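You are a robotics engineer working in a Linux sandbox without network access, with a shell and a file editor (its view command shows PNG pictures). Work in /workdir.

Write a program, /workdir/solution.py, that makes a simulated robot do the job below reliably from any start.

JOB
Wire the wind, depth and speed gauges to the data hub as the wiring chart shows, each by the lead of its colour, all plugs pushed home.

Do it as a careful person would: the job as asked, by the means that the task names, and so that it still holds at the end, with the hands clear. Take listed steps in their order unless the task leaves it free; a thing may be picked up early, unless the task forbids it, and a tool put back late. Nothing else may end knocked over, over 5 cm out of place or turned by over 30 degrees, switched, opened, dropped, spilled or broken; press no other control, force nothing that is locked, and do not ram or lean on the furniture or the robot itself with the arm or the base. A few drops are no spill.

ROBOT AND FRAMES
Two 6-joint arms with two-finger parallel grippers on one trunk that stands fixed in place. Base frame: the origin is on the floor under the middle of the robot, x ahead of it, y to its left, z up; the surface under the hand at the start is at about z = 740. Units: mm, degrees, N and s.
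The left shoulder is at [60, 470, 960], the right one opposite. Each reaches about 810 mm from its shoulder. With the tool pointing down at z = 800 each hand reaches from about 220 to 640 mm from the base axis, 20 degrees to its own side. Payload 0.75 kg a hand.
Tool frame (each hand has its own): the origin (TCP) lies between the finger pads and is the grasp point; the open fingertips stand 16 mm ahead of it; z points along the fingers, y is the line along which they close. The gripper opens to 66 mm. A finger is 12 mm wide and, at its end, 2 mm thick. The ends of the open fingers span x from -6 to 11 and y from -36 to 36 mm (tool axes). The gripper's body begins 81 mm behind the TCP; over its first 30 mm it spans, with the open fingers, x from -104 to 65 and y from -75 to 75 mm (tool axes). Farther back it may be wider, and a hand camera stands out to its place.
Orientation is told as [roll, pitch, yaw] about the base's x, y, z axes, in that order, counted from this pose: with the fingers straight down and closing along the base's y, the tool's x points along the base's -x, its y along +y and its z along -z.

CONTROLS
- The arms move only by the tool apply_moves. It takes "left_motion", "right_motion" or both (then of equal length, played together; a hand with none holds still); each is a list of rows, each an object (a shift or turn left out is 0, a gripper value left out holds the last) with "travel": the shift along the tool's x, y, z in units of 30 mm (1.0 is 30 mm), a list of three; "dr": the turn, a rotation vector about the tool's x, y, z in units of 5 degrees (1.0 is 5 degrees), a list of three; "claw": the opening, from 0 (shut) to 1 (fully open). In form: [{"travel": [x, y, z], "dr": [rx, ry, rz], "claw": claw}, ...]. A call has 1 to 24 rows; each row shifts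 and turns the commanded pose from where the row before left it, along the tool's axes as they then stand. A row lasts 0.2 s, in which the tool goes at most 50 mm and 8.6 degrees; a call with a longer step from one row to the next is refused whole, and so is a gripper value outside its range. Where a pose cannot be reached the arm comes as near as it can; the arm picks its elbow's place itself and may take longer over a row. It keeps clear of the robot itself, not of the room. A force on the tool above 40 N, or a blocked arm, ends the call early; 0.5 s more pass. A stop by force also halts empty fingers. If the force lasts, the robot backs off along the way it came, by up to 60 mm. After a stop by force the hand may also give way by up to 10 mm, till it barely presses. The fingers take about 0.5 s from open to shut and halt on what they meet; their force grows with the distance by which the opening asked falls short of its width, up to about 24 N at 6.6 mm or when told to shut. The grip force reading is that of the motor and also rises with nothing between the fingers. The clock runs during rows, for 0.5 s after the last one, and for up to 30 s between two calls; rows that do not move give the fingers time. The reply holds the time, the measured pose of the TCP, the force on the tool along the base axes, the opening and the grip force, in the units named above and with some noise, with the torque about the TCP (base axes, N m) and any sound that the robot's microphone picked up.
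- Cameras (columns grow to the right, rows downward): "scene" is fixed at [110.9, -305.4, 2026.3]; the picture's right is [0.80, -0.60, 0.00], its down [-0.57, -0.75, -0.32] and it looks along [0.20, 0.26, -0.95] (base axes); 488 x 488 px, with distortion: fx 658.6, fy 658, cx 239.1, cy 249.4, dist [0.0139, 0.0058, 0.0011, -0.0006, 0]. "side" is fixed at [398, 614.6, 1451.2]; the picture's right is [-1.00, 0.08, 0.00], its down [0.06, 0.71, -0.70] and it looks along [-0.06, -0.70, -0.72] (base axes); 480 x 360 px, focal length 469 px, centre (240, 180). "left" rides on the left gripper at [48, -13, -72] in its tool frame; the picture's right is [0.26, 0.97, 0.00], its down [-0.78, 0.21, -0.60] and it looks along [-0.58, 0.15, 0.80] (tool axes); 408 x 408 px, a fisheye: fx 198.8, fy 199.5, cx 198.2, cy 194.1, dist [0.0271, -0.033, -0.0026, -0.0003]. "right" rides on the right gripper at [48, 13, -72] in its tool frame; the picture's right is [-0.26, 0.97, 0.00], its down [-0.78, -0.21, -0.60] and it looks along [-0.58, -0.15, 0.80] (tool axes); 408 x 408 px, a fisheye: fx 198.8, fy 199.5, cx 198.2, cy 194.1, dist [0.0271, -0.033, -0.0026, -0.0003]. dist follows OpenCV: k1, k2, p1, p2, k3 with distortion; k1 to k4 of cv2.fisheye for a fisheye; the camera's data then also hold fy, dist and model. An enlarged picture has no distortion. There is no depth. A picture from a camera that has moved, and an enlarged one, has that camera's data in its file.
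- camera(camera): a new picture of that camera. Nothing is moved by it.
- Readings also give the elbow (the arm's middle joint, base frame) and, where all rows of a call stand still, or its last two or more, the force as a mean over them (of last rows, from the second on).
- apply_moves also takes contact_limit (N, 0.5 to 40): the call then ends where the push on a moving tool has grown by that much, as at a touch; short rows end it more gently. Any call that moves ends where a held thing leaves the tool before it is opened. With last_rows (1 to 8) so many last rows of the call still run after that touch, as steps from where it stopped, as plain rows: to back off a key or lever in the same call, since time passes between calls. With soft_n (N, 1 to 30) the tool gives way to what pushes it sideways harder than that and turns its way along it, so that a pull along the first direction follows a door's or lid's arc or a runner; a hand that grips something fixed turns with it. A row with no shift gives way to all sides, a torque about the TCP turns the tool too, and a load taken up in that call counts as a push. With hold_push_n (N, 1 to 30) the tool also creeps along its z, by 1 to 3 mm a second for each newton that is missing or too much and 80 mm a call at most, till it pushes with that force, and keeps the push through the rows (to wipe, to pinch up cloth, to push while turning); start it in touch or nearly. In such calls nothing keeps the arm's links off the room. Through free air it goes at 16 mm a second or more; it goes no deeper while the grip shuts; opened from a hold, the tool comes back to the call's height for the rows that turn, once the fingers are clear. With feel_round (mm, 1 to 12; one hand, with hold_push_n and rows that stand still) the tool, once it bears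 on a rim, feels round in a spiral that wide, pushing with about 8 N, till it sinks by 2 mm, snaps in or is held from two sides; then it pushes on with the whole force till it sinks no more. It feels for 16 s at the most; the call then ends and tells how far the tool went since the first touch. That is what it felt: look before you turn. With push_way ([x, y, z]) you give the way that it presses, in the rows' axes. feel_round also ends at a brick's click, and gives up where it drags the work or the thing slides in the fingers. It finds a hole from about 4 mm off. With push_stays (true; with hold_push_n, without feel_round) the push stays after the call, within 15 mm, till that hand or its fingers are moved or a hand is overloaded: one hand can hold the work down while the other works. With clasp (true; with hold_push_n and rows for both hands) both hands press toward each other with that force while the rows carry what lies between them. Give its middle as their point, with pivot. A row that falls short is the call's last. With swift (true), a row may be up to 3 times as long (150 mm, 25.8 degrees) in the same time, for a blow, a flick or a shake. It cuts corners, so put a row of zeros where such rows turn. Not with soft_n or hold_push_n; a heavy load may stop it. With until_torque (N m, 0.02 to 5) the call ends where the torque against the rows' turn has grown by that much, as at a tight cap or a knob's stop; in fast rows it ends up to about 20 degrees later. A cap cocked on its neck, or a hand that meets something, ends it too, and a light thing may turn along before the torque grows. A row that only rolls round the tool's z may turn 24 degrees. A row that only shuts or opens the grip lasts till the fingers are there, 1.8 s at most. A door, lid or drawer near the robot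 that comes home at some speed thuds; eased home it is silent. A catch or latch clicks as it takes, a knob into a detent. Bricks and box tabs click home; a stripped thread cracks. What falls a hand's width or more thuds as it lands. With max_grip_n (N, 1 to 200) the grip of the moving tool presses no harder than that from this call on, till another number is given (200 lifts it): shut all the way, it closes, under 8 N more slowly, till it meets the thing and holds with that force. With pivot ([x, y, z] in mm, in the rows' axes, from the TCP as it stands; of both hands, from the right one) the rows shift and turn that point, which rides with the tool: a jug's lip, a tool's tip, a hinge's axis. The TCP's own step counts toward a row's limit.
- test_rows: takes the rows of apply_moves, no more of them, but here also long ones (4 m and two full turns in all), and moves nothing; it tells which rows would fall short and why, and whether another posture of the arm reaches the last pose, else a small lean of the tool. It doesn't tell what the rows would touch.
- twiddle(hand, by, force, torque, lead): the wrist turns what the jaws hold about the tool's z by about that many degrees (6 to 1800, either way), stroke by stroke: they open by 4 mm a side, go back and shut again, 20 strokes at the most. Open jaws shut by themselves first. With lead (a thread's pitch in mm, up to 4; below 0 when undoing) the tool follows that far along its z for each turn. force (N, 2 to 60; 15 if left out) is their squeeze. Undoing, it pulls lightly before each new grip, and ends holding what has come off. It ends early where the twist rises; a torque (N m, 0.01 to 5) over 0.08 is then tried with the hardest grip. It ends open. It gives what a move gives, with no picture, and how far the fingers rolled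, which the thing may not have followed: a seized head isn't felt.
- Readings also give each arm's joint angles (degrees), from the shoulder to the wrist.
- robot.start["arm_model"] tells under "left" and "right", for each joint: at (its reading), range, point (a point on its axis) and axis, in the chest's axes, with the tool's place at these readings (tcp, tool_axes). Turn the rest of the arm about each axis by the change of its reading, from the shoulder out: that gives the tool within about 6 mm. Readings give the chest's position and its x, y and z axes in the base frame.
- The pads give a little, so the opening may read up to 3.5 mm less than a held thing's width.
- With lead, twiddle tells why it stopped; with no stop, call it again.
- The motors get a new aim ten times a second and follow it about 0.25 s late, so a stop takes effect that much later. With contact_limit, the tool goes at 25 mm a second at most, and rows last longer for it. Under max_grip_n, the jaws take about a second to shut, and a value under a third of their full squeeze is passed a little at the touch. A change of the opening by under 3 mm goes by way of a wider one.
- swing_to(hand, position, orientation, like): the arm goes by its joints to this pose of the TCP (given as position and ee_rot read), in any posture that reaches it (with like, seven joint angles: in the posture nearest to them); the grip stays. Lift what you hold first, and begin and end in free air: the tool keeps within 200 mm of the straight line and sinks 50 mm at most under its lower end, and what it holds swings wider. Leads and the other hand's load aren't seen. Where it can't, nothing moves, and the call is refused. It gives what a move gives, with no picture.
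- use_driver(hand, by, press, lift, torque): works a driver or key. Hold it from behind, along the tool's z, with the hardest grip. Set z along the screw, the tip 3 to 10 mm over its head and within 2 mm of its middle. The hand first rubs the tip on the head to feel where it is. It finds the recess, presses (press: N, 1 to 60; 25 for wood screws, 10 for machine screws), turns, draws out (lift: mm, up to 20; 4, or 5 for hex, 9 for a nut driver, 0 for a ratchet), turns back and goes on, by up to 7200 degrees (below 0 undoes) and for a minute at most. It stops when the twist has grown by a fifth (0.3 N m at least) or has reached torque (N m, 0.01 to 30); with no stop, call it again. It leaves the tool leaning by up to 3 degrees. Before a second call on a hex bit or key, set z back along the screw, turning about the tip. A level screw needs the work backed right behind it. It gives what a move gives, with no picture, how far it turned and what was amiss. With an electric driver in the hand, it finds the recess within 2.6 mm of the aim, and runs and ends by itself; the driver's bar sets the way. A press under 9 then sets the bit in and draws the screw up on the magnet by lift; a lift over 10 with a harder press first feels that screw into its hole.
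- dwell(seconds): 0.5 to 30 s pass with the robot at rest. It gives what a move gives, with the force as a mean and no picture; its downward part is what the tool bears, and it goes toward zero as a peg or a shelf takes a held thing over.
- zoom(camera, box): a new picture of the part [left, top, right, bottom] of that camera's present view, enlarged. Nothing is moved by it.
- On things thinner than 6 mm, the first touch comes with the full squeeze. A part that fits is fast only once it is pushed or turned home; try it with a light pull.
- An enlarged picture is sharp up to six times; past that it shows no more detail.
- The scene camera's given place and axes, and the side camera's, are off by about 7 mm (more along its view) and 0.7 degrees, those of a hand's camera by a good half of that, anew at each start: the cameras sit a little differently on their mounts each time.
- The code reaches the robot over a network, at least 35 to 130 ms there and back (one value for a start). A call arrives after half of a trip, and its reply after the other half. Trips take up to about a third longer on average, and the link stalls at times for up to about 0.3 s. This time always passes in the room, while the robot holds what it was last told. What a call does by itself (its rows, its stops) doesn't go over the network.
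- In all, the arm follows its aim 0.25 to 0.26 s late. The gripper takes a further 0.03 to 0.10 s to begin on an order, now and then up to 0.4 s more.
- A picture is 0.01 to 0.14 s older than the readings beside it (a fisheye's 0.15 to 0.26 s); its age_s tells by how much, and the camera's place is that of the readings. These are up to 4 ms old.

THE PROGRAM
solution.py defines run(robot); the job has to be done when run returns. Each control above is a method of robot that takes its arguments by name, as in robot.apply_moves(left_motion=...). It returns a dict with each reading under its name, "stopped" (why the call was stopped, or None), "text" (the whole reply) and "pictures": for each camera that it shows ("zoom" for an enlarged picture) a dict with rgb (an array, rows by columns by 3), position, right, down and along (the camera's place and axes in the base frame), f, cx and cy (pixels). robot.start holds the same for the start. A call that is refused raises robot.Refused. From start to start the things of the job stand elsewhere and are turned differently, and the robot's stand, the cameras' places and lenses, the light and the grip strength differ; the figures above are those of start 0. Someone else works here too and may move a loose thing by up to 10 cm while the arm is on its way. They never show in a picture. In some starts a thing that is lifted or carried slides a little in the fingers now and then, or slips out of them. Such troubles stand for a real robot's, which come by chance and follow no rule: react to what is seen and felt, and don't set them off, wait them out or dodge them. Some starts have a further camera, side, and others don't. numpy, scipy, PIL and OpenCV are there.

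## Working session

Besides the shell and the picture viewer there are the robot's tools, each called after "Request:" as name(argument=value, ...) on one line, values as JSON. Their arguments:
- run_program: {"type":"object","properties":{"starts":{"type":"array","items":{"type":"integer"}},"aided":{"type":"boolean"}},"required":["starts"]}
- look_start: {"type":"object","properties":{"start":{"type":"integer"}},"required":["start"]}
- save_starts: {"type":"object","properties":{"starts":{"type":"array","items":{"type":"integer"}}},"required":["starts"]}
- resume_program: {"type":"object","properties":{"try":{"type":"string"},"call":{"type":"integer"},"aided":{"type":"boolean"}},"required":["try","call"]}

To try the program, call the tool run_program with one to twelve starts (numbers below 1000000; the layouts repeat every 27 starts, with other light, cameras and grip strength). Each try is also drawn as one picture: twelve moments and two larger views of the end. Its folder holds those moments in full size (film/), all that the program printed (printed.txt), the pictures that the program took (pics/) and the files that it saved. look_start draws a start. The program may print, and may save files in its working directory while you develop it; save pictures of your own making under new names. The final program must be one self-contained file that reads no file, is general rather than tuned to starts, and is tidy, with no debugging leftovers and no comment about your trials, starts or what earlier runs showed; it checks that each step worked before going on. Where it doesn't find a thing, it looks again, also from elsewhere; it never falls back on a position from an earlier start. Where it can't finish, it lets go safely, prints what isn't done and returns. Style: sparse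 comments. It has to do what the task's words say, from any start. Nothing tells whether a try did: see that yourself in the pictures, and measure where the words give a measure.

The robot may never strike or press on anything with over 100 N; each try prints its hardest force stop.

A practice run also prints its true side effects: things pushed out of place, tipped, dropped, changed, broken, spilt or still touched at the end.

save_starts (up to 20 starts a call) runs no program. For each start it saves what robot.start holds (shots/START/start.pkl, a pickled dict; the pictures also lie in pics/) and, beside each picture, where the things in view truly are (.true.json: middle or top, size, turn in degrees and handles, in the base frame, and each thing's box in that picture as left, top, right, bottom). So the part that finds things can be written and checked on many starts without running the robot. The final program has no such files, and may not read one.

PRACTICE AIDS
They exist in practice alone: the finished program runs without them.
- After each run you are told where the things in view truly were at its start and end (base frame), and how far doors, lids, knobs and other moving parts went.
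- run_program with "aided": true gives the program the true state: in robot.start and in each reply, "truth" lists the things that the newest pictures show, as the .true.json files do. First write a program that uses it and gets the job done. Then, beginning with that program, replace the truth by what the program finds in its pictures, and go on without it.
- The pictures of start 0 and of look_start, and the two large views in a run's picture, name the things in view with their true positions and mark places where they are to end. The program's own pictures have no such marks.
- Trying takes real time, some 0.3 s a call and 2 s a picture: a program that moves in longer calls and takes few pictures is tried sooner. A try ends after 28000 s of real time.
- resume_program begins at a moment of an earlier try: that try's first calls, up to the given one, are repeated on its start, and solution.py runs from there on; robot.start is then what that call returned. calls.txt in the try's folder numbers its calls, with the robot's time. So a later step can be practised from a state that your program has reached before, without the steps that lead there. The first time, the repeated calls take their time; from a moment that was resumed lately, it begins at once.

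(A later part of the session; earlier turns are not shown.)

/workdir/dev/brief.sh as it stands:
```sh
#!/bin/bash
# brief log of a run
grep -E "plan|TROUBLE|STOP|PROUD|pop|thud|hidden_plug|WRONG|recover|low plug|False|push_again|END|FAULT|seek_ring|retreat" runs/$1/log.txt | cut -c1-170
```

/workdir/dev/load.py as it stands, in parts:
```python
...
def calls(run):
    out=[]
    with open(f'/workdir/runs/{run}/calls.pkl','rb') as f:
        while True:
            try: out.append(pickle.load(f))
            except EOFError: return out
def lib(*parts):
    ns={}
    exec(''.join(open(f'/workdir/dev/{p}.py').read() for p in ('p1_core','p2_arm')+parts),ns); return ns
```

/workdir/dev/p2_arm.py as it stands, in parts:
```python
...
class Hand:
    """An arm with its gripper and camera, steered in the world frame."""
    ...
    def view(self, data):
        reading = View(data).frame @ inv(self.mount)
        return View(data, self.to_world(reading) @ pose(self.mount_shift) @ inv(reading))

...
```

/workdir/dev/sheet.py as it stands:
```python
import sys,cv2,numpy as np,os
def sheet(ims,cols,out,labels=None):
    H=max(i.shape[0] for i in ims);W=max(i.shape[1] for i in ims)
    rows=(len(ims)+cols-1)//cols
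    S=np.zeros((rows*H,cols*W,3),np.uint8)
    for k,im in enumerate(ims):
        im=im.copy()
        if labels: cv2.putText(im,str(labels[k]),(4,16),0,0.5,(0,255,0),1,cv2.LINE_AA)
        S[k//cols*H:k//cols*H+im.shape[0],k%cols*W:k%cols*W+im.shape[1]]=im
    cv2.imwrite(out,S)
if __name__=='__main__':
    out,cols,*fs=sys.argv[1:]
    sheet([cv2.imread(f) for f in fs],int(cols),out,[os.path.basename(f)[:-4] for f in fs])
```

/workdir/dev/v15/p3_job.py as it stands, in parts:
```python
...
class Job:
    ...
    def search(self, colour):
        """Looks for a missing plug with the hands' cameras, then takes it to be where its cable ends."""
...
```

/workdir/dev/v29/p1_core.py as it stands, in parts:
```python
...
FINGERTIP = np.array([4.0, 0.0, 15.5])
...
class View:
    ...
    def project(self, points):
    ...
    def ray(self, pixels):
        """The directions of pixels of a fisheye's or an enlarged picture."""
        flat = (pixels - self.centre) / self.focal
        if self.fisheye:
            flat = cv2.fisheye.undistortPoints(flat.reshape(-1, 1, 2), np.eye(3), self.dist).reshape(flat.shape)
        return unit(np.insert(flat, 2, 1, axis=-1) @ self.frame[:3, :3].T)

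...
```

```bash
cd /workdir && for s in 8 9 20; do echo == $s; bash dev/brief.sh 031_start$s | cut -c1-130; done
```

```text
== 8
[ 38   51] plan blue (-176,-176 h30) -> 137.5: right pitch 15 ASIDE RELAY to (-230,-85 h60)
[ 55   83] plan blue (-131,-261 h15) -> 0.0: right pitch 0 ASIDE RELAY to (-190,-265 h-45)
[ 72  113] plan red (-124,0 h-0) -> -237.5: right pitch 25 roll 0
[ 82  132] FAULT drop
[ 88  142]    low plug share 0.04
[ 88  142] sight TROUBLE the red plug isn't in the fingers as it should be
[ 88  142] plug_in TROUBLE the red plug isn't in the fingers as it should be
[ 88  142] FAULT recover
[ 90  145] retreat [ 431.5 -230.2  851.8]
[ 93  149] plan red (-113,74 h60) -> -55.0: right pitch 25 roll 0
[120  195] plan red (-63,-221 h-30) -> -237.5: right pitch 25 roll 0
[148  239] plan yellow (-64,51 h-0) -> -137.5: left pitch 15 RELAY to (-140,-25 h-45)
[165  272] plan yellow (-135,-21 h-45) -> -137.5: right pitch 25 roll 0
[175  290] FAULT shift 13 1.0742231332201815
[187  300] seek_ring 
[192  307] FAULT half pushed
[200  319] take_stock b:(-243,-82 h30)(-196,-256 h-15) y:(-73,114 h52) gaps {-137.5: 5.1, -237.5: -0.3, -55.0: -0.2} z2050 True PR
[214  343] push_again 
[217  348] plan yellow (-74,112 h52) -> 55.0: left pitch 25 roll 0
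[249  399] plan blue (-196,-256 h-15) -> 0.0: right pitch 25 roll 10
[276  441] FAULT hide blue
[276  441] take_stock  gaps {-137.5: 0.2, -237.5: -0.4, 55.0: -0.3, 0.0: 0.2, -55.0: -0.3} z2050 False
[298  460] FAULT hide blue
[298  460] take_stock  gaps {-137.5: 0.0, -237.5: -0.6, 55.0: -0.4, 0.0: 0.1, -55.0: -0.7} z1168 False
[320  478] FAULT hide blue
[320  478] take_stock  gaps {-137.5: 0.1, -237.5: -0.2, 55.0: -0.4, 0.0: 0.3, -55.0: -0.3} z1203 False
[320  478] hidden_plug blue []
[320  478] END
== 9
[ 38   48] plan blue (-134,-184 h22) -> 137.5: right pitch 15 ASIDE RELAY to (-230,-40 h75)
[ 56   82] plan red (-85,-119 h30) -> -237.5: right pitch 25 roll 0
[ 85  128] plan red (-139,-40 h52) -> -55.0: left pitch 25 roll 0
[111  171] plan yellow (-164,51 h-23) -> -137.5: left pitch 15 RELAY to (-90,-130 h-45)
[129  202] plan yellow (-117,136 h30) -> 55.0: left pitch 25 roll 0
[147  229] FAULT half pushed
[155  240] take_stock b:(-90,-267 h-0)(-221,-54 h75) y:(-91,-125 h-38) gaps {-237.5: 0.3, 55.0: 4.2, -55.0: -0.1} z1718 True PROUD
[170  264] push_again 
[173  268] plan yellow (-92,-125 h-38) -> -137.5: left pitch 25 roll -20
[183  285] FAULT shift 13 2.3012965138747283
[213  305] seek_ring 
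[227  327] plan blue (-90,-267 h-0) -> 0.0: right pitch 15 RELAY to (-130,-160 h-30)
[244  356] plan blue (-219,-44 h30) -> 137.5: left pitch 25 roll 0
[253  371] FAULT drop
[259  380]    low plug share 0.07
[259  380] sight TROUBLE the blue plug isn't in the fingers as it should be
[259  380] plug_in TROUBLE the blue plug isn't in the fingers as it should be
[259  380] FAULT recover
[261  383] retreat [434.2 264.6 851.4]
[264  386] plan blue (-129,-146 h-60) -> 0.0: left pitch 25 roll 0
[292  429] FAULT hide blue
[292  429] take_stock  gaps {-137.5: 0.3, -237.5: 0.3, 55.0: -0.0, 0.0: -0.2, -55.0: -0.0} z1718 False
[314  447] FAULT hide blue
[314  447] take_stock  gaps {-137.5: 0.5, -237.5: 0.2, 55.0: 0.0, 0.0: -0.3, -55.0: -0.1} z1171 False
[336  463] FAULT hide blue
[336  463] take_stock  gaps {-137.5: 0.4, -237.5: -0.2, 55.0: -0.1, 0.0: -0.4, -55.0: -0.2} z1204 False
[336  463] hidden_plug blue []
[336  463] END
== 20
[ 22   32] find_fingertips right False [0. 0. 0.]
[ 29   39] find_fingertips right False [0. 0. 0.]
[ 36   45] find_fingertips right False [0. 0. 0.]
[ 52   63] plan blue (-51,-207 h-30) -> 137.5: right pitch 15 ASIDE RELAY to (-230,-70 h75)
[ 72   99] plan red (-117,-61 h-23) -> -237.5: right pitch 25 roll 0
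[ 81  116] pick TROUBLE the fingers closed to 0.0 mm
[ 84  120] recover 
[ 87  125] plan red (-110,-52 h-23) -> -237.5: right pitch 25 roll 0
[ 96  142] pick TROUBLE the fingers closed to 0.0 mm
[ 99  146] recover 
[102  151] plan red (-102,-40 h-15) -> -237.5: left pitch 25 RELAY to (-150,-160 h-60)
[121  186] plan red (-155,-152 h-60) -> -237.5: right pitch 25 roll 0
[133  209]    low plug share 0.17
[133  209] sight TROUBLE the red plug isn't in the fingers as it should be
[133  209] plug_in TROUBLE the red plug isn't in the fingers as it should be
[137  216] recover 
[140  220] plan red (-74,15 h37) -> -55.0: right pitch 25 roll 5
[151  239] pick TROUBLE the fingers closed to 0.0 mm
[154  243] recover 
[158  249] plan red (-74,23 h37) -> -55.0: right pitch 25 roll 5
[169  268] pick TROUBLE the fingers closed to 0.0 mm
[172  272] recover 
[176  279] plan red (-74,31 h37) -> -55.0: left pitch 25 roll -10
[185  297] FAULT shift 13 -0.19455185515502826
[197  306] seek_ring 
[211  329] plan blue (-202,-82 h45) -> 137.5: right pitch 0 ASIDE CABLE51 cost 36 open 16 RELAY to (-257,-238 h70)
[218  348] pick TROUBLE the fingers closed to 0.0 mm
[221  352] recover 
[224  356] plan blue (-201,-82 h52) -> 137.5: left pitch 20 flip ASIDE CABLE51 cost 36 open 16 RELAY to (-267,-188 h58)
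[242  393] plan red (-101,-231 h-45) -> -237.5: right pitch 25 roll 0
[250  408] pick TROUBLE the fingers closed to 0.0 mm
[253  412] recover 
[256  416] plan red (-89,-220 h-38) -> -237.5: right pitch 25 roll 0
[264  431] pick TROUBLE the fingers closed to 0.0 mm
[267  435] recover 
[270  439] plan red (-85,-219 h-45) -> -237.5: right pitch 15 CABLE51 cost 36 open 16 RELAY to (-187,-57 h-58)
[277  455] pick TROUBLE the fingers closed to 0.0 mm
[280  458] recover 
[283  463] plan red (-81,-215 h-30) -> -237.5: left pitch 25 CABLE81 cost 40 open 16 RELAY to (-146,-23 h-72)
[300  497] plan red (-126,-109 h-53) -> -237.5: right pitch 25 roll 0
[308  514] pick TROUBLE the fingers closed to 0.0 mm
[311  517] recover 
[314  522] plan red (-115,-104 h-38) -> -237.5: right pitch 25 roll 0
[322  538] pick TROUBLE the fingers closed to 0.0 mm
[325  542] recover 
[328  546] plan red (-104,-99 h-30) -> -237.5: left pitch 25 RELAY to (-190,-190 h-90)
[347  583] plan red (-191,-186 h-83) -> -237.5: right pitch 25 roll 0
[355  599] pick TROUBLE the fingers closed to 0.0 mm
[358  603] recover 
[361  608] plan red (-185,-185 h-75) -> -237.5: right pitch 25 roll 0
[374  631]    low plug share 0.13
[374  631] sight TROUBLE the red plug isn't in the fingers as it should be
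[374  631] plug_in TROUBLE the red plug isn't in the fingers as it should be
[378  638] recover 
[381  642] plan red (-102,-240 h-45) -> -237.5: left pitch 25 CABLE81 cost 40 open 16 RELAY to (-161,-22 h-75)
[398  678] plan red (-150,-104 h-68) -> -237.5: left pitch 15 RELAY to (-190,-130 h-90)
[417  713] plan red (-189,-124 h-75) -> -237.5: right pitch 25 roll 0
[426  730] FAULT drop
[432  740]    low plug share 0.04
[432  740] sight TROUBLE the red plug isn't in the fingers as it should be
[432  740] plug_in TROUBLE the red plug isn't in the fingers as it should be
[432  740] FAULT recover
[434  743] retreat [ 432.3 -211.8  851. ]
[437  746] plan red (-62,-221 h-30) -> -237.5: right pitch 25 roll 0
[445  761] pick TROUBLE the fingers closed to 0.0 mm
[448  765] recover 
[451  769] plan red (-60,-219 h-30) -> -237.5: left pitch 25 CABLE101 cost 42 open 16 RELAY to (-132,-4 h-72)
[468  804] plan red (-115,-108 h-45) -> -237.5: left pitch 15 RELAY to (-150,-100 h-90)
[487  839] plan red (-149,-95 h-68) -> -237.5: left pitch 15 RELAY to (-210,-85 h-90)
[506  873] plan red (-209,-74 h-90) -> -237.5: right pitch 16 roll 0
[520  899]    low plug share 0.07
[520  899] sight TROUBLE the red plug isn't in the fingers as it should be
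[520  899] plug_in TROUBLE the red plug isn't in the fingers as it should be
[524  906] recover 
[527  909] plan red (-105,-240 h-45) -> -237.5: left pitch 25 CABLE81 cost 40 open 16 RELAY to (-160,-21 h-76)
[544  944] plan red (-146,-105 h-68) -> -237.5: left pitch 25 RELAY to (-240,-220 h-90)
[563  981] plan red (-236,-215 h-90) -> -237.5: right pitch 25 roll 0
[572  998] pick TROUBLE the fingers closed to 0.0 mm
[575 1002] recover 
[579 1008] END
```

```bash
cd /workdir && python3 dev/sheet.py tmp/a.png 4 runs/031_start0/dbg/{207_080,217_087,228_094,285_120,359_155,380_169,467_208,477_211}_plug0.jpg && python3 dev/sheet.py tmp/b.png 3 runs/031_start0/dbg/top{158,177,203}.png; cat dev/load.py; head -30 runs/031_start20/log.txt | cut -c1-200
```

```text
import pickle,glob,os,sys
import numpy as np
np.set_printoptions(suppress=True,linewidth=220,precision=2)
def calls(run):
    out=[]
    with open(f'/workdir/runs/{run}/calls.pkl','rb') as f:
        while True:
            try: out.append(pickle.load(f))
            except EOFError: return out
def lib(*parts):
    ns={}
    exec(''.join(open(f'/workdir/dev/{p}.py').read() for p in ('p1_core','p2_arm')+parts),ns); return ns
[  5    7]    displays 1.0 [523.2  43.8 766.2] r[-0.   0.  -0.5]
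[  5    7] find_panel [523.2  43.8 782. ] r[-0.   0.  -0.5]
[ 12   16] find_fingertips left True [-1.9  0.2 -1.8]
[ 14   19] find_sockets left True shift [ -1.5 -15.2   1.1] tilt [ 4.1 -1.5 -4.7]
[ 14   19] prepare 
[ 22   32] find_fingertips right False [0. 0. 0.]
[ 29   39] find_fingertips right False [0. 0. 0.]
[ 36   45] find_fingertips right False [0. 0. 0.]
[ 38   48] find_sockets right True shift [ 17.9 -21.7  -2.3] tilt [-3.2 -1.3 -0.4]
[ 38   48] prepare 
[ 49   57]    displays 1.0 [516.5  35.3 776.1] r[ 0.3  0.6 -2.3]
[ 49   57] look_down left eye [ 203.3  118.7 1094.1] was [ 203.5  118.5 1092. ]
[ 50   63] read_chart {137.5: 'blue', -137.5: 'yellow', -237.5: 'red', 55.0: 'yellow', 0.0: 'blue', -55.0: 'red'} OK
[ 52   63] take_stock b:(-51,-207 h-30)(-100,-290 h-30) r:(-75,25 h-15)(-117,-61 h-23) y:(-101,187 h-0)(-107,100 h-0) gaps {} z2034 True
[ 52   63] plan blue (-51,-207 h-30) -> 137.5: right pitch 15 ASIDE RELAY to (-230,-70 h75)
[ 58   75] locate [16.5  3.5  6.8] -2
[ 63   82] pick width 14.6
[ 69   94] put_down 
[ 72   99] take_stock b:(-101,-288 h-15)(-245,-54 h75) r:(-75,25 h-15)(-117,-61 h-23) y:(-101,187 h-0)(-107,100 h-0) gaps {} z2034 True
[ 72   99] plan red (-117,-61 h-23) -> -237.5: right pitch 25 roll 0
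[ 77  112] locate [9.9 4.4 3.8] -3
[ 81  116] pick TROUBLE the fingers closed to 0.0 mm
[ 84  120] recover 
[ 87  125] take_stock b:(-101,-288 h-15)(-245,-54 h75) r:(-75,25 h-15)(-110,-52 h-23) y:(-101,187 h-0)(-107,100 h-0) gaps {} z2034 True
[ 87  125] plan red (-110,-52 h-23) -> -237.5: right pitch 25 roll 0
[ 92  138] locate [7.3 3.4 3.9] -3
[ 96  142] pick TROUBLE the fingers closed to 0.0 mm
[ 99  146] recover 
[102  151] take_stock b:(-101,-288 h-15)(-245,-54 h75) r:(-75,25 h-15)(-102,-40 h-15) y:(-101,187 h-0)(-107,100 h-0) gaps {} z2034 True
[102  151] plan red (-102,-40 h-15) -> -237.5: left pitch 25 RELAY to (-150,-160 h-60)
```

View /workdir/tmp/a.png

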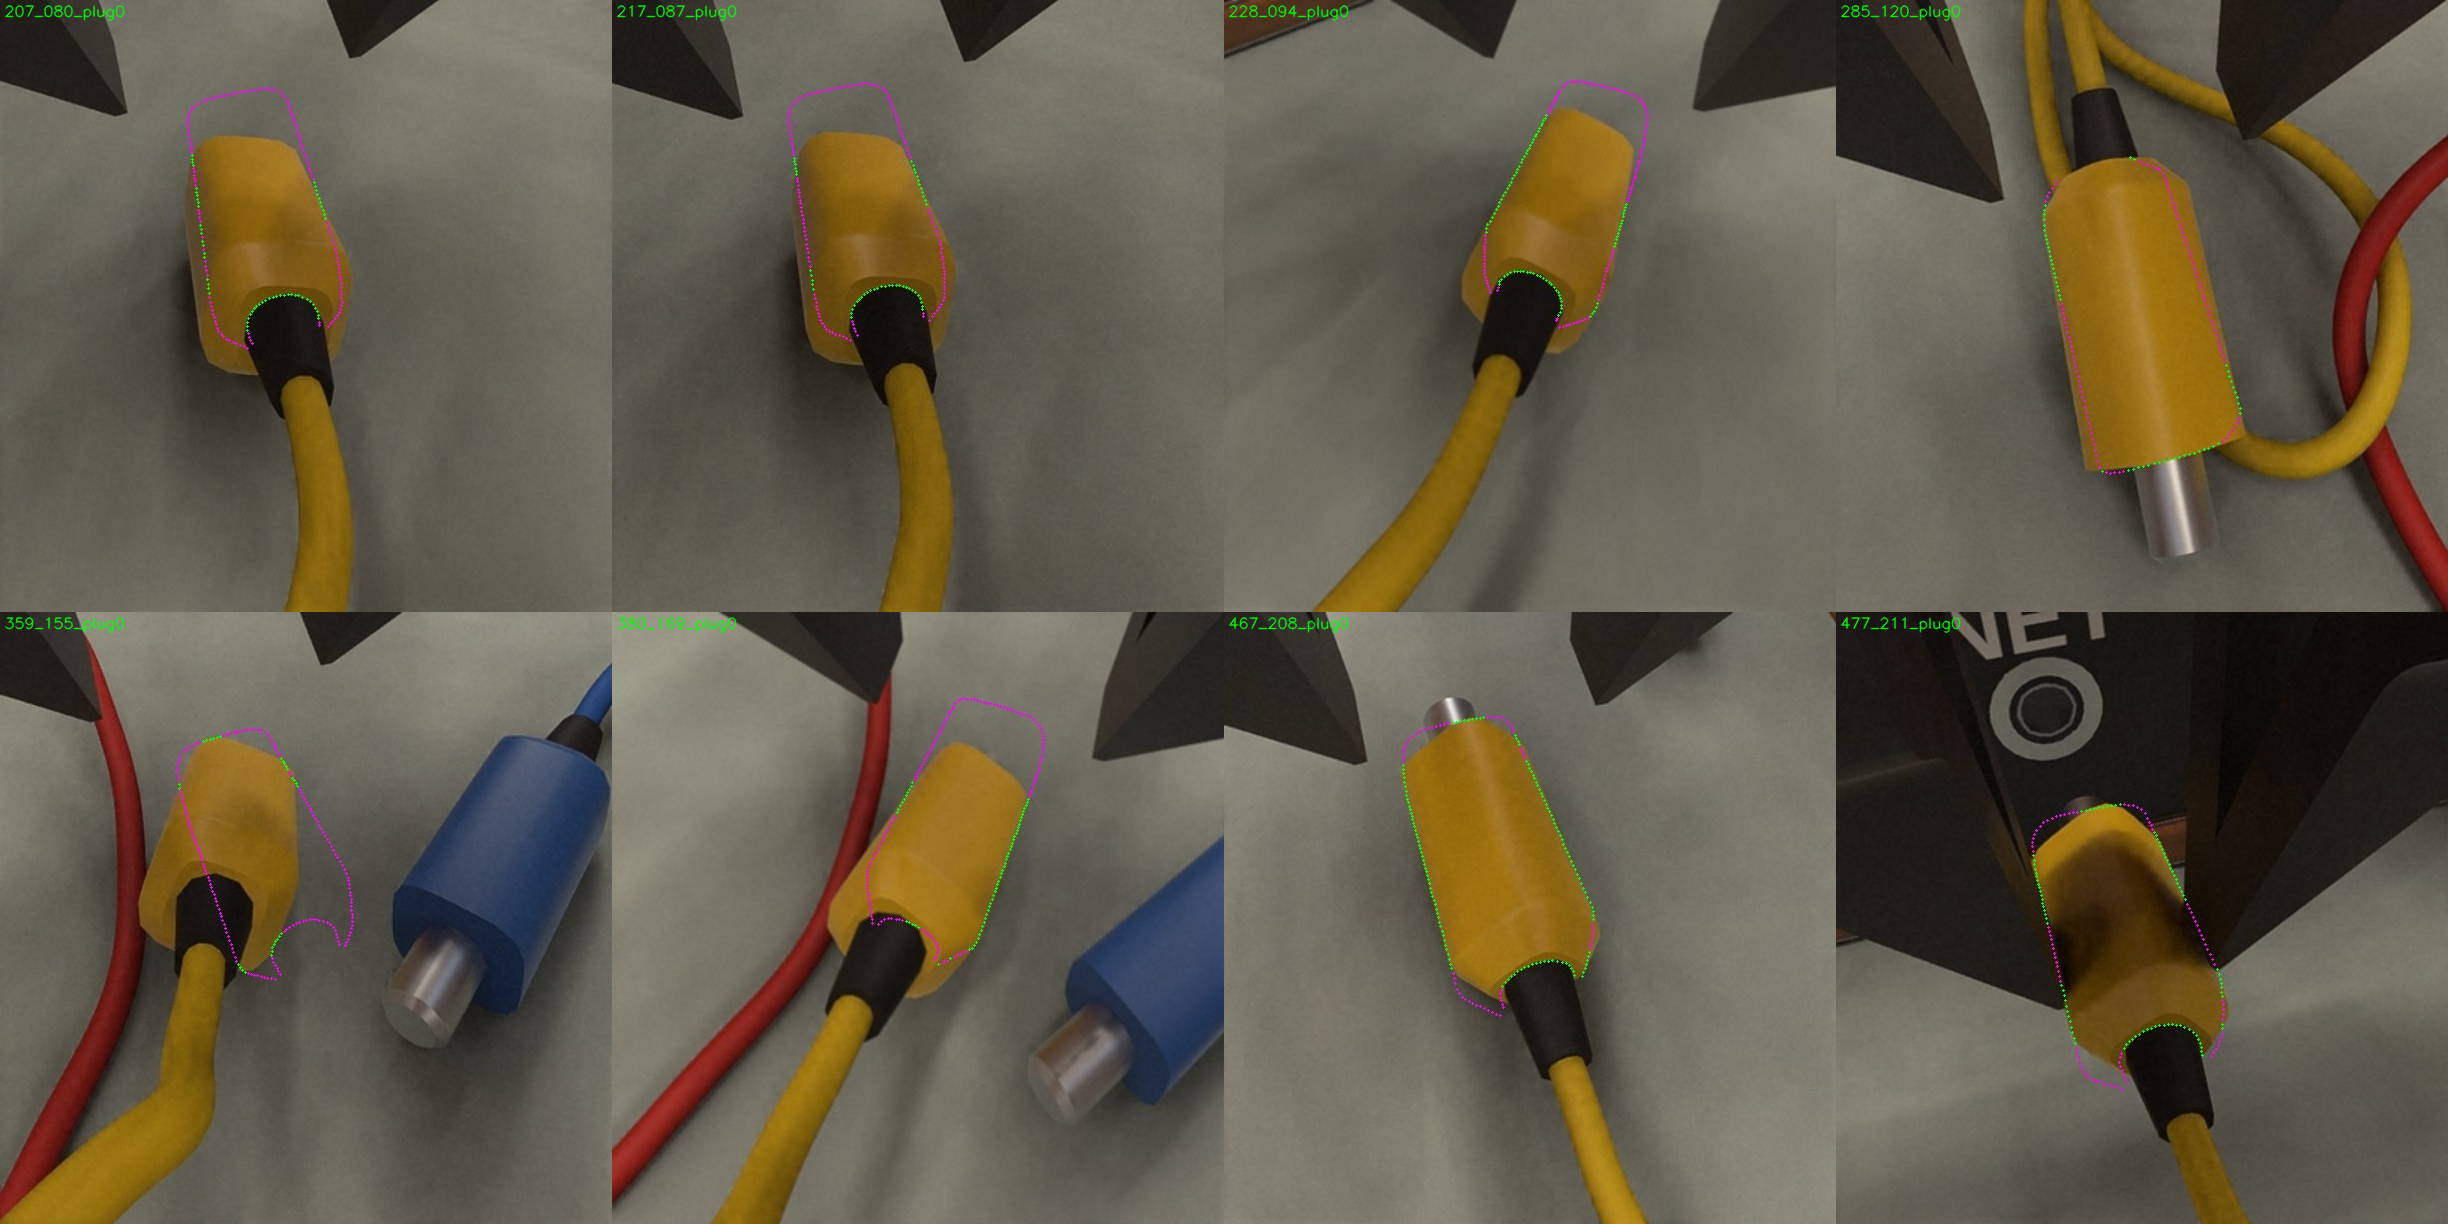

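View /workdir/tmp/b.png

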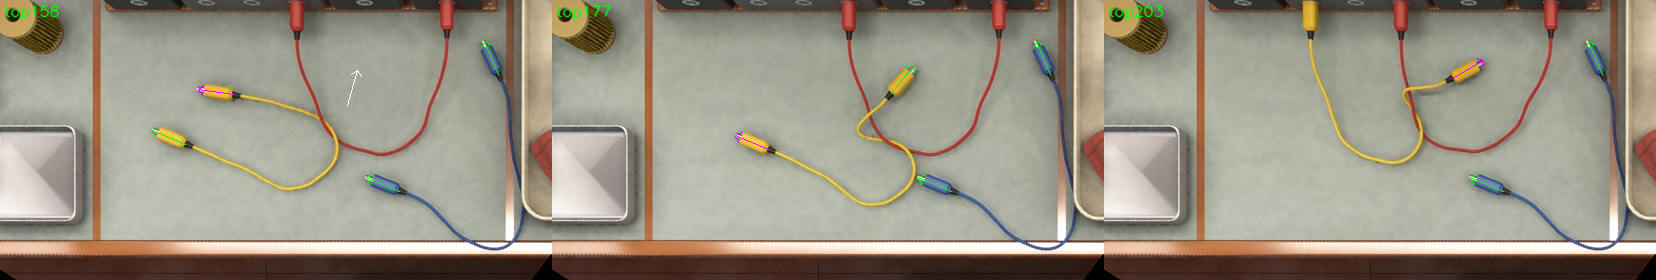

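```bash
cd /workdir && cat dev/wrap.py | head -120; ls runs/031_start20/pics | head -30; python3 - <<'E'
import sys; sys.path.insert(0,'dev')
from load import *
c=calls('031_start20')
print(type(c[0]), len(c))
for i in range(14,40):
    x=c[i]; print(i, x[0], str(x[1])[:100], list(x[2].get('pictures',{})) if isinstance(x[2],dict) else x[2])
E
```

```text
# ================================================================ DEV WRAPPER
import pickle as _pk, os as _os, time as _time, traceback as _tb, functools as _ft
np.set_printoptions(suppress=True, linewidth=220, precision=1)
_N = [0]; _STATE = {'t': 0, 'calls': 0, 'truth': None}
_os.makedirs('dbg', exist_ok=True)
def _save(tag, obj):
    _N[0] += 1
    _pk.dump(obj, open(f'dbg/{_N[0]:04d}_{tag}.pkl', 'wb'))
    return _N[0]
def say(*a):
    with open('log.txt', 'a') as f: print(f"[{_STATE['calls']:3d} {_STATE['t']:4.0f}]", *a, file=f)
def fp(T): return f"{T[:3,3]} r{turn_vector(T[:3,:3])}"
def truth_plugs():
    return [(t['name'][0], t['centre'], round(wrap(t['yaw'] + 90)), t['tilt']) for t in (_STATE['truth'] or []) if 'plug' in t['name']]
class _Rec:
    def __init__(s, robot): s._r = robot; s.start = robot.start; s.Refused = robot.Refused; s.f = open('calls.pkl', 'wb'); _pk.dump(dict(robot.start), open('start.pkl', 'wb'))
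    def __getattr__(s, name):
        def call(**kw):
            r = getattr(s._r, name)(**kw)
            _STATE['calls'] += 1; _STATE['t'] = r.get('time', _STATE['t']) or _STATE['t']
            if r.get('truth'): _STATE['truth'] = r['truth']
            _pk.dump((name, kw, r), s.f); s.f.flush()
            for l in (r.get('text') or '').split('\n'):
                if 'sound' in l.lower() or 'heard' in l.lower(): say('   SOUND', l)
            if r.get('stopped'): say('   STOP', r['stopped'])
            return r
        return call
_fit0 = fit_shape
def fit_shape(frame, pivot, spread, pictures, outline, reaches, least_step):
    out, marks = _fit0(frame, pivot, spread, pictures, outline, reaches, least_step)
    _N[0] += 1
    if _STATE.get('mute'): return out, marks
    for k, ((view, _), (pts, hits)) in enumerate(zip(pictures, marks)):
        im = np.ascontiguousarray(np.uint8(np.clip(view.rgb[..., ::-1], 0, 255)))
        im = cv2.resize(im, None, fx=1.5, fy=1.5)
        for u, h in zip(view.project(apply(out, pts)), hits):
            if np.all(np.abs(u) < 2000): cv2.circle(im, tuple(int(v) for v in ((u + .5) * 1.5 - .5).round()), 1, (0, 255, 0) if h else (255, 0, 255), -1)
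        if view.eye[2] < 1300: im = im[::-1, ::-1]
        cv2.imwrite(f"dbg/{_STATE['calls']:03d}_{_N[0]:03d}_{outline.__name__[:-8]}{k}.jpg", im, [1, 88])
    return out, marks
def _trace(cls, name, show=lambda r, *a, **k: r):
    f = getattr(cls, name)
    @_ft.wraps(f)
    def g(*a, **k):
        try: r = f(*a, **k)
        except Trouble as e:
            say(name, 'TROUBLE', e); _STATE['troubles'] = _STATE.get('troubles', 0) + 1; raise
        say(name, show(r, *a, **k))
        return r
    setattr(cls, name, g)
_trace(Hand, 'find_fingertips', lambda r, h, *a: f"{h.side} {r} {h.mount_shift}")
000_left.json
000_left.png
000_right.json
000_right.png
000_scene.json
000_scene.png
000_side.json
000_side.png
004_zoom.json
004_zoom.png
005_zoom.json
005_zoom.png
006_zoom.json
006_zoom.png
010_zoom.json
010_zoom.png
012_zoom.json
012_zoom.png
014_zoom.json
014_zoom.png
017_left.json
017_left.png
022_zoom.json
022_zoom.png
024_zoom.json
024_zoom.png
026_zoom.json
026_zoom.png
030_zoom.json
030_zoom.png
<class 'tuple'> 579
14 apply_moves {'left_motion': [{'travel': [-0.5927301414882777, 0.422646234285087, -0.8395422295279805], 'dr': [0. []
15 apply_moves {'right_motion': [{'travel': [0.07143194732703174, 0.7729739577069021, 0.19666017638821057], 'dr': [ []
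16 apply_moves {'right_motion': [{'travel': [-0.05301200402947946, -0.04233679606365589, 0.6848654565800075], 'dr': []
17 zoom {'camera': 'right', 'box': [105, 74, 286, 255]} ['zoom']
18 apply_moves {'right_motion': [{'travel': [-0.30623459086406984, 0.37535420202318714, -0.06386528765364119], 'dr' []
19 zoom {'camera': 'right', 'box': [105, 74, 286, 255]} ['zoom']
20 apply_moves {'right_motion': [{'travel': [-0.3295795699809579, 0.36443132669167255, -0.01168512941269076], 'dr': []
21 zoom {'camera': 'right', 'box': [105, 74, 286, 255]} ['zoom']
22 apply_moves {'right_motion': [{'travel': [0.4914707665203404, -0.25517130973952507, -0.8508320713000747], 'dr':  []
23 apply_moves {'right_motion': [{'travel': [0.01770517558358809, -0.02692715188751767, 1.0316959701454342], 'dr':  []
24 zoom {'camera': 'right', 'box': [105, 74, 286, 255]} ['zoom']
25 apply_moves {'right_motion': [{'travel': [-0.4022313897462889, 0.37554629145508944, -0.06952017647042036], 'dr': []
26 zoom {'camera': 'right', 'box': [105, 74, 286, 255]} ['zoom']
27 apply_moves {'right_motion': [{'travel': [-0.3584617399375001, 0.36406511467412295, -0.049034056393948804], 'dr' []
28 zoom {'camera': 'right', 'box': [105, 74, 286, 255]} ['zoom']
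29 apply_moves {'right_motion': [{'travel': [-0.07216070178225209, -0.3683216001539416, -0.970742731084431], 'dr':  []
30 apply_moves {'right_motion': [{'travel': [0.06911110186017216, -0.09966458918295823, 1.1320859178271994], 'dr':  []
31 zoom {'camera': 'right', 'box': [105, 74, 286, 255]} ['zoom']
32 apply_moves {'right_motion': [{'travel': [-0.39575283235017195, 0.41322307672243946, -0.08124954477936323], 'dr' []
33 zoom {'camera': 'right', 'box': [105, 74, 286, 255]} ['zoom']
34 apply_moves {'right_motion': [{'travel': [-0.32805353076494725, 0.35595692455333583, -0.022616191460065237], 'dr []
35 zoom {'camera': 'right', 'box': [105, 74, 286, 255]} ['zoom']
36 apply_moves {'right_motion': [{'travel': [-0.14584142403185563, -0.009243571579909826, -0.1757836151488732], 'dr []
37 camera {'camera': 'right'} ['right']
38 apply_moves {'right_motion': [{'travel': [-0.7185658084540251, -0.3391195792642364, -0.9034623337171372], 'dr':  []
39 apply_moves {'left_motion': [{'travel': [0.23457049913305733, -0.7846106901151207, -0.22108840007646602], 'dr':  []
```

```bash
cd /workdir && cat > tmp/ft.py <<'E'
import sys; sys.path.insert(0,'dev')
from load import *
import cv2
c=calls('031_start20')
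L=lib(); globals().update(L)
start=pickle.load(open('runs/031_start20/start.pkl','rb'))
class R: pass
R.start=start
h=Hand(R,'right')
ims=[]
for idx in ((17,19,21),(24,26,28),(31,33,35)):
    b=0
    for i in idx:
        h.reply=c[i-1][2]
        v=h.view(c[i][2]['pictures']['zoom']); b=np.maximum(b,cv2.GaussianBlur(v.rgb.max(2),(0,0),1.0))
    v.frame=h.mount
    across=np.array([0,h.width/2,0])
    dark=b<0.6*np.percentile(b,70)
    pixels=np.argwhere(dark)[:,::-1]
    im=np.ascontiguousarray(v.rgb[...,::-1]).copy(); im2=np.dstack([b,b,np.where(dark,255,b)]).astype(np.uint8)
    rays=[]
    for side in (across,-across):
        root,end=v.project(FINGERTIP+side+[[0,0,-22]+0.25*side,[0,0,0]])
        near=pixels[np.linalg.norm(pixels-end,axis=1)<np.linalg.norm(root-end)]
        p=near[(near@(end-root)).argmax()]
        for I in (im,im2):
            cv2.circle(I,tuple(int(x) for x in p),4,(0,255,0)); cv2.circle(I,tuple(int(x) for x in end),int(np.linalg.norm(root-end)),(255,0,0)); cv2.circle(I,tuple(int(x) for x in end),3,(255,0,0))
        rays.append(v.ray(p))
    depths=np.linalg.lstsq(np.stack([rays[0],-rays[1]],1),2*across,rcond=None)[0]
    seen=v.eye+depths[:,None]*rays
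    print(h.width,FINGERTIP-seen.mean(0),seen[0]-seen[1]-2*across)
    ims.append(np.vstack([im,im2]))
cv2.imwrite('tmp/a.png',np.hstack(ims))
E
python3 tmp/ft.py; grep -h "find_fingertips" runs/0[12]*/log.txt runs/03*/log.txt | awk '{print $(NF-3),$0}' | grep -c True;  grep  "find_fingertips.*False" runs/*/log.txt | cut -c1-100
```

```text
65.9 [-10.57  -9.05  10.8 ] [-0.06 -0.   -0.03]
65.9 [-10.57  -9.05  10.8 ] [-0.06 -0.   -0.03]
65.9 [-10.57  -9.05  10.8 ] [-0.06 -0.   -0.03]
125
runs/031_start20/log.txt:[ 22   32] find_fingertips right False [0. 0. 0.]
runs/031_start20/log.txt:[ 29   39] find_fingertips right False [0. 0. 0.]
runs/031_start20/log.txt:[ 36   45] find_fingertips right False [0. 0. 0.]
```

View /workdir/tmp/a.png

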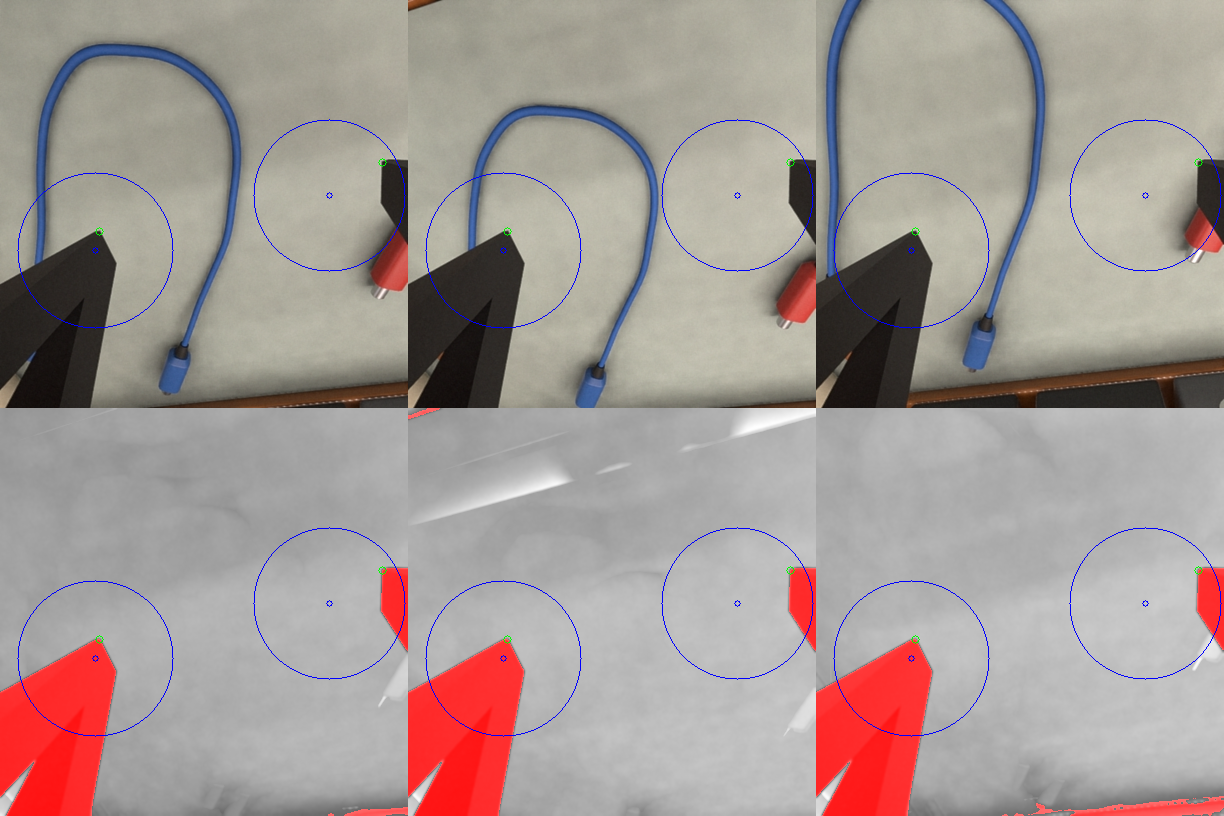

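```bash
cd /workdir && python3 - <<'E'
import glob,re,numpy as np
np.set_printoptions(suppress=True,precision=1)
S={}
for f in sorted(glob.glob('runs/*/log.txt')):
    for l in open(f):
        m=re.search(r'find_fingertips (\w+) True \[(.*?)\]',l)
        if m: S[(f.split('/')[1].split('_')[1],m[1])]=np.array(m[2].split(),float)
a=np.array(list(S.values())); n=np.linalg.norm(a,axis=1)
print(len(a),a.mean(0),a.std(0)); print(np.sort(n))
for k,v in S.items():
    if np.linalg.norm(v)>10: print(k,v)
E
```

```text
69 [-4.4 -0.1 -1. ] [3.7 2.6 4.5]
[ 2.2  2.6  3.3  3.6  3.9  4.1  4.1  4.3  4.5  4.6  4.8  4.8  4.9  5.
  5.1  5.2  5.2  5.2  5.6  5.8  6.1  6.1  6.2  6.3  6.4  6.5  6.6  6.6
  6.6  6.6  6.6  6.7  6.8  6.8  6.9  6.9  7.   7.   7.   7.1  7.1  7.3
  7.4  7.5  7.5  7.6  7.6  7.8  7.9  7.9  8.2  8.7  8.7  8.8  8.9  8.9
  9.4  9.8 10.2 10.7 11.  11.1 11.1 12.1 12.5 12.6 13.6 14.9 15.7]
('start1', 'right') [-11.8   1.3   6.6]
('start11', 'right') [  4.5   5.2 -14.1]
('start113', 'left') [-11.3  -2.7   9.3]
('start113', 'right') [-10.5  -2.4   6.6]
('start23', 'left') [ -0.2   0.8 -11. ]
('start182', 'right') [-11.1  -2.6   4.2]
('start4', 'left') [-9.4  1.9  5.5]
('start12', 'left') [-9.4  2.4  3.2]
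('start3', 'left') [-11.1  -0.1   0.5]
('start15', 'right') [-9.6 -4.2  6.9]
('start18', 'left') [-8.4  6.3  1.8]
```

```bash
cd /workdir && python3 dev/sheet.py tmp/b.png 3 runs/031_start8/dbg/top{276,298,320}.png runs/031_start9/dbg/top{292,314,336}.png; grep -h -A3 hidden_plug runs/03[01]*/log.txt | cut -c1-150 | head -60
```

```text
[360  497] hidden_plug blue ['(-187,-117 h-84)']
[360  497] plan blue (-187,-117 h-84) -> 0.0: left pitch 15 CABLE41 cost 35 open 16 RELAY to (-204,46 h-84)
[363  505] locate_cable [-0.7 -0.   0. ] 10
[369  514] pick width 1.6
--
[350  497] hidden_plug yellow ['(-118,-136 h-36)']
[350  497] plan yellow (-118,-136 h-36) -> -137.5: left pitch 15 CABLE41 cost 35 open 16 RELAY to (-248,5 h-47)
[353  506] locate_cable [-1.7 -2.4  0. ] 0
[359  513] pick width 1.7
--
[323  459] hidden_plug yellow ['(-117,-139 h-48)']
[323  459] plan yellow (-117,-139 h-48) -> -137.5: left pitch 15 CABLE41 cost 35 open 16 RELAY to (-176,-2 h-67)
[326  467] locate_cable [-1.3 -1.5  0. ] 0
[332  475] pick width 2.2
--
[353  506] hidden_plug blue ['(-94,-8 h-12)']
[353  506] plan blue (-94,-8 h-12) -> 0.0: left pitch 15 CABLE41 cost 35 open 16 RELAY to (-159,116 h-62)
[356  513] locate_cable [0. 0. 0.] 0
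[362  521] pick width 2.0
--
[363  535] hidden_plug blue ['(-106,-11 h-18)']
[363  535] plan blue (-106,-11 h-18) -> 0.0: left pitch 15 CABLE41 cost 35 open 16 RELAY to (-155,118 h-69)
[365  540] locate_cable [-2.  -4.6  0. ] 0
[371  549] pick width 2.2
--
[447  636] hidden_plug blue ['(-110,-7 h-18)']
[447  636] plan blue (-110,-7 h-18) -> 0.0: left pitch 15 CABLE71 cost 39 open 16 RELAY to (-163,147 h-71)
[449  642] locate_cable [-1.2 -2.7  0. ] 0
[455  649] pick width 1.7
--
[434  591] hidden_plug blue ['(-88,2 h-6)']
[434  591] plan blue (-88,2 h-6) -> 0.0: left pitch 15 CABLE41 cost 35 open 16 RELAY to (-163,114 h-57)
[436  597] locate_cable [0.4 2.  0. ] 0
[442  605] pick width 2.1
--
[320  478] hidden_plug blue []
[320  478] END
--
[336  463] hidden_plug blue []
[336  463] END
```

View /workdir/tmp/b.png

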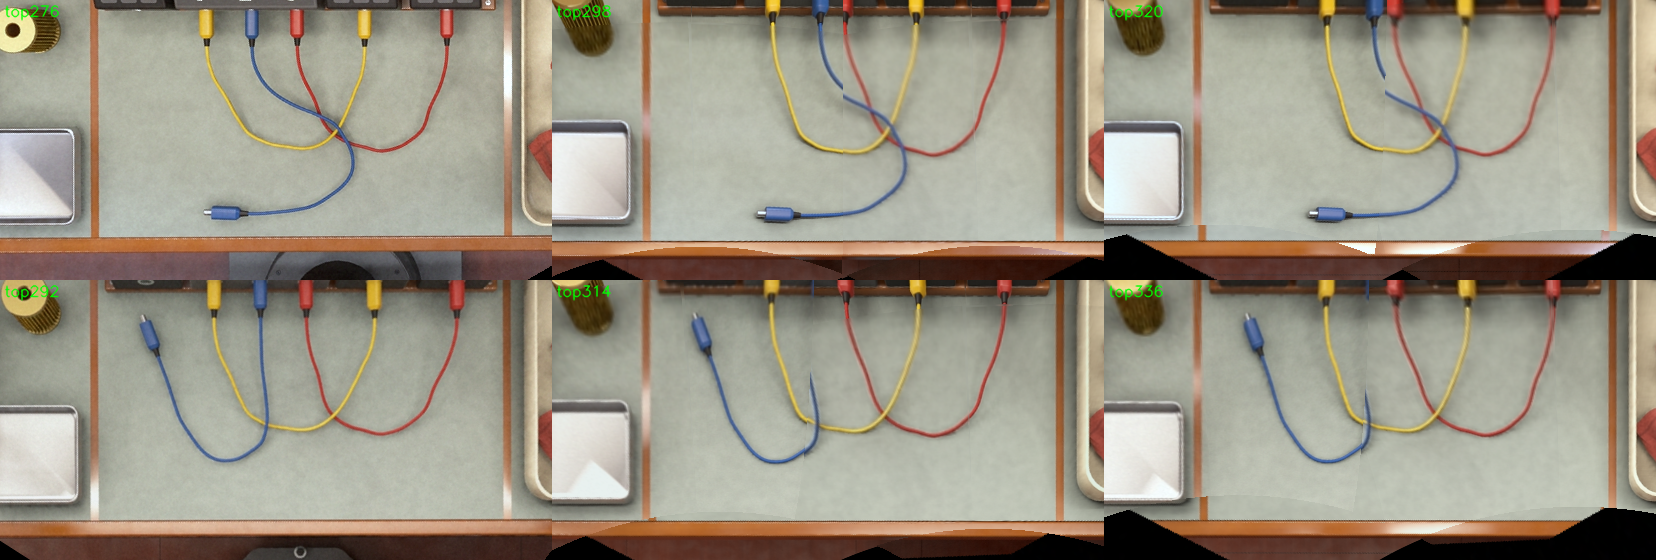

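```bash
cd /workdir && sed -n '/551  914/,$p' runs/031_start0/log.txt | cut -c1-200; python3 - <<'E'
import sys; sys.path.insert(0,'dev')
from load import *
import re,collections
c=calls('031_start0')
for i in range(551,561):
    x=c[i]
    if x[0]=='apply_moves': print(i, x[2]['left_position'], x[2]['left_joint angles'], x[2]['left_elbow'], '|', [l for l in x[2]['text'].split('\n') if not re.match(r'(left|right|time|chest)',l)])
import glob
for r in sorted(glob.glob('runs/0[23]*')):
    try: c=calls(r.split('/')[1])
    except Exception as e: continue
    for i,x in enumerate(c):
        if x[0]=='apply_moves' and 'body' in x[2]['text']:
            s='left' if 'left_motion' in x[1] else 'right'
            print(r,i,s,x[2][s+'_position'],x[2][s+'_ee_rot'],x[2][s+'_joint angles'],x[2][s+'_elbow'],[l[:200] for l in x[2]['text'].split('\n') if 'body' in l])
E
```

```text
[551  914] take_stock b:(-152,35 h75)(-277,-1 h90) gaps {-137.5: 0.3, -237.5: -0.0, 55.0: 0.8, -55.0: 0.9} z2032 True
[551  914] plan blue (-277,-1 h90) -> 137.5: left pitch 25 roll 0
[556  924] locate [-4.   4.  -0.1] 1
[560  928] pick TROUBLE the fingers closed to 0.0 mm
[563  932] recover 
[566  938] take_stock b:(-152,35 h75)(-279,0 h97) gaps {-137.5: 0.3, -237.5: -0.0, 55.0: 0.8, -55.0: 0.9} z2032 True
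[566  938] END
551 [255.0, 56.6, 807.2] [68.7, 49.5, 0.0, 64.9, -9.0, 90.8, 161.0] [157.0, 220.9, 1109.0] | []
552 [255.1, 56.1, 806.9] [68.7, 49.6, 0.0, 64.8, -8.9, 90.7, 161.1] [157.0, 220.9, 1109.0] | []
554 [248.3, 54.1, 789.5] [69.1, 49.7, 0.0, 67.5, -8.0, 86.1, 162.0] [155.3, 220.1, 1107.8] | []
556 [245.8, 54.8, 775.5] [69.1, 51.3, 0.0, 67.5, -7.4, 85.2, 163.3] [157.1, 215.9, 1101.0] | []
557 [246.1, 54.1, 771.9] [69.1, 51.7, 0.0, 67.4, -7.4, 84.6, 163.2] [157.0, 216.1, 1098.8] | []
558 [244.9, 57.3, 773.3] [69.1, 51.7, 0.0, 67.4, -7.4, 85.7, 163.2] [157.0, 216.1, 1098.8] | []
559 [246.5, 56.4, 775.9] [68.9, 51.3, 0.0, 67.4, -7.3, 85.6, 163.3] [157.9, 216.8, 1101.2] | []
560 [246.5, 56.3, 776.0] [68.9, 51.3, 0.0, 67.4, -7.3, 85.6, 163.3] [157.9, 216.8, 1101.2] | []
runs/029_start23 239 left [258.4, 49.8, 773.1] [-0.6, -26.2, 81.5] [70.1, 52.8, 0.0, 65.4, -12.7, 85.1, 155.2] [153.1, 212.0, 1094.1] ["left hand out of reach, approached as far as the arm can: row 2 (row 2: the arm would meet the robot's body; short by 4.0 mm and 0.0 degrees)"]
runs/030_start1 438 left [259.4, -36.8, 789.3] [1.4, -23.2, -21.0] [75.6, 43.1, 0.0, 80.3, -27.1, 47.2, 71.8] [121.9, 228.9, 1137.9] ["left hand out of reach, approached as far as the arm can: row 15 (row 15: the arm would meet the robot's body; short by 3.0 mm and 0.0 degrees)"]
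runs/030_start1 439 left [259.4, -36.9, 789.3] [1.4, -23.2, -21.0] [75.6, 43.2, 0.0, 80.3, -27.1, 47.1, 71.8] [121.9, 228.9, 1137.9] ["left hand out of reach, approached as far as the arm can: row 1 (row 1: the arm would meet the robot's body; short by 9.0 mm and 1.0 degrees)"]
runs/031_start0 557 left [246.1, 54.1, 771.9] [0.5, -24.7, 91.8] [69.1, 51.7, 0.0, 67.4, -7.4, 84.6, 163.2] [157.0, 216.1, 1098.8] ["left hand out of reach, approached as far as the arm can: row 3 (row 3: the arm would meet the robot's body; short by 3.0 mm and 0.0 degrees)"]
```

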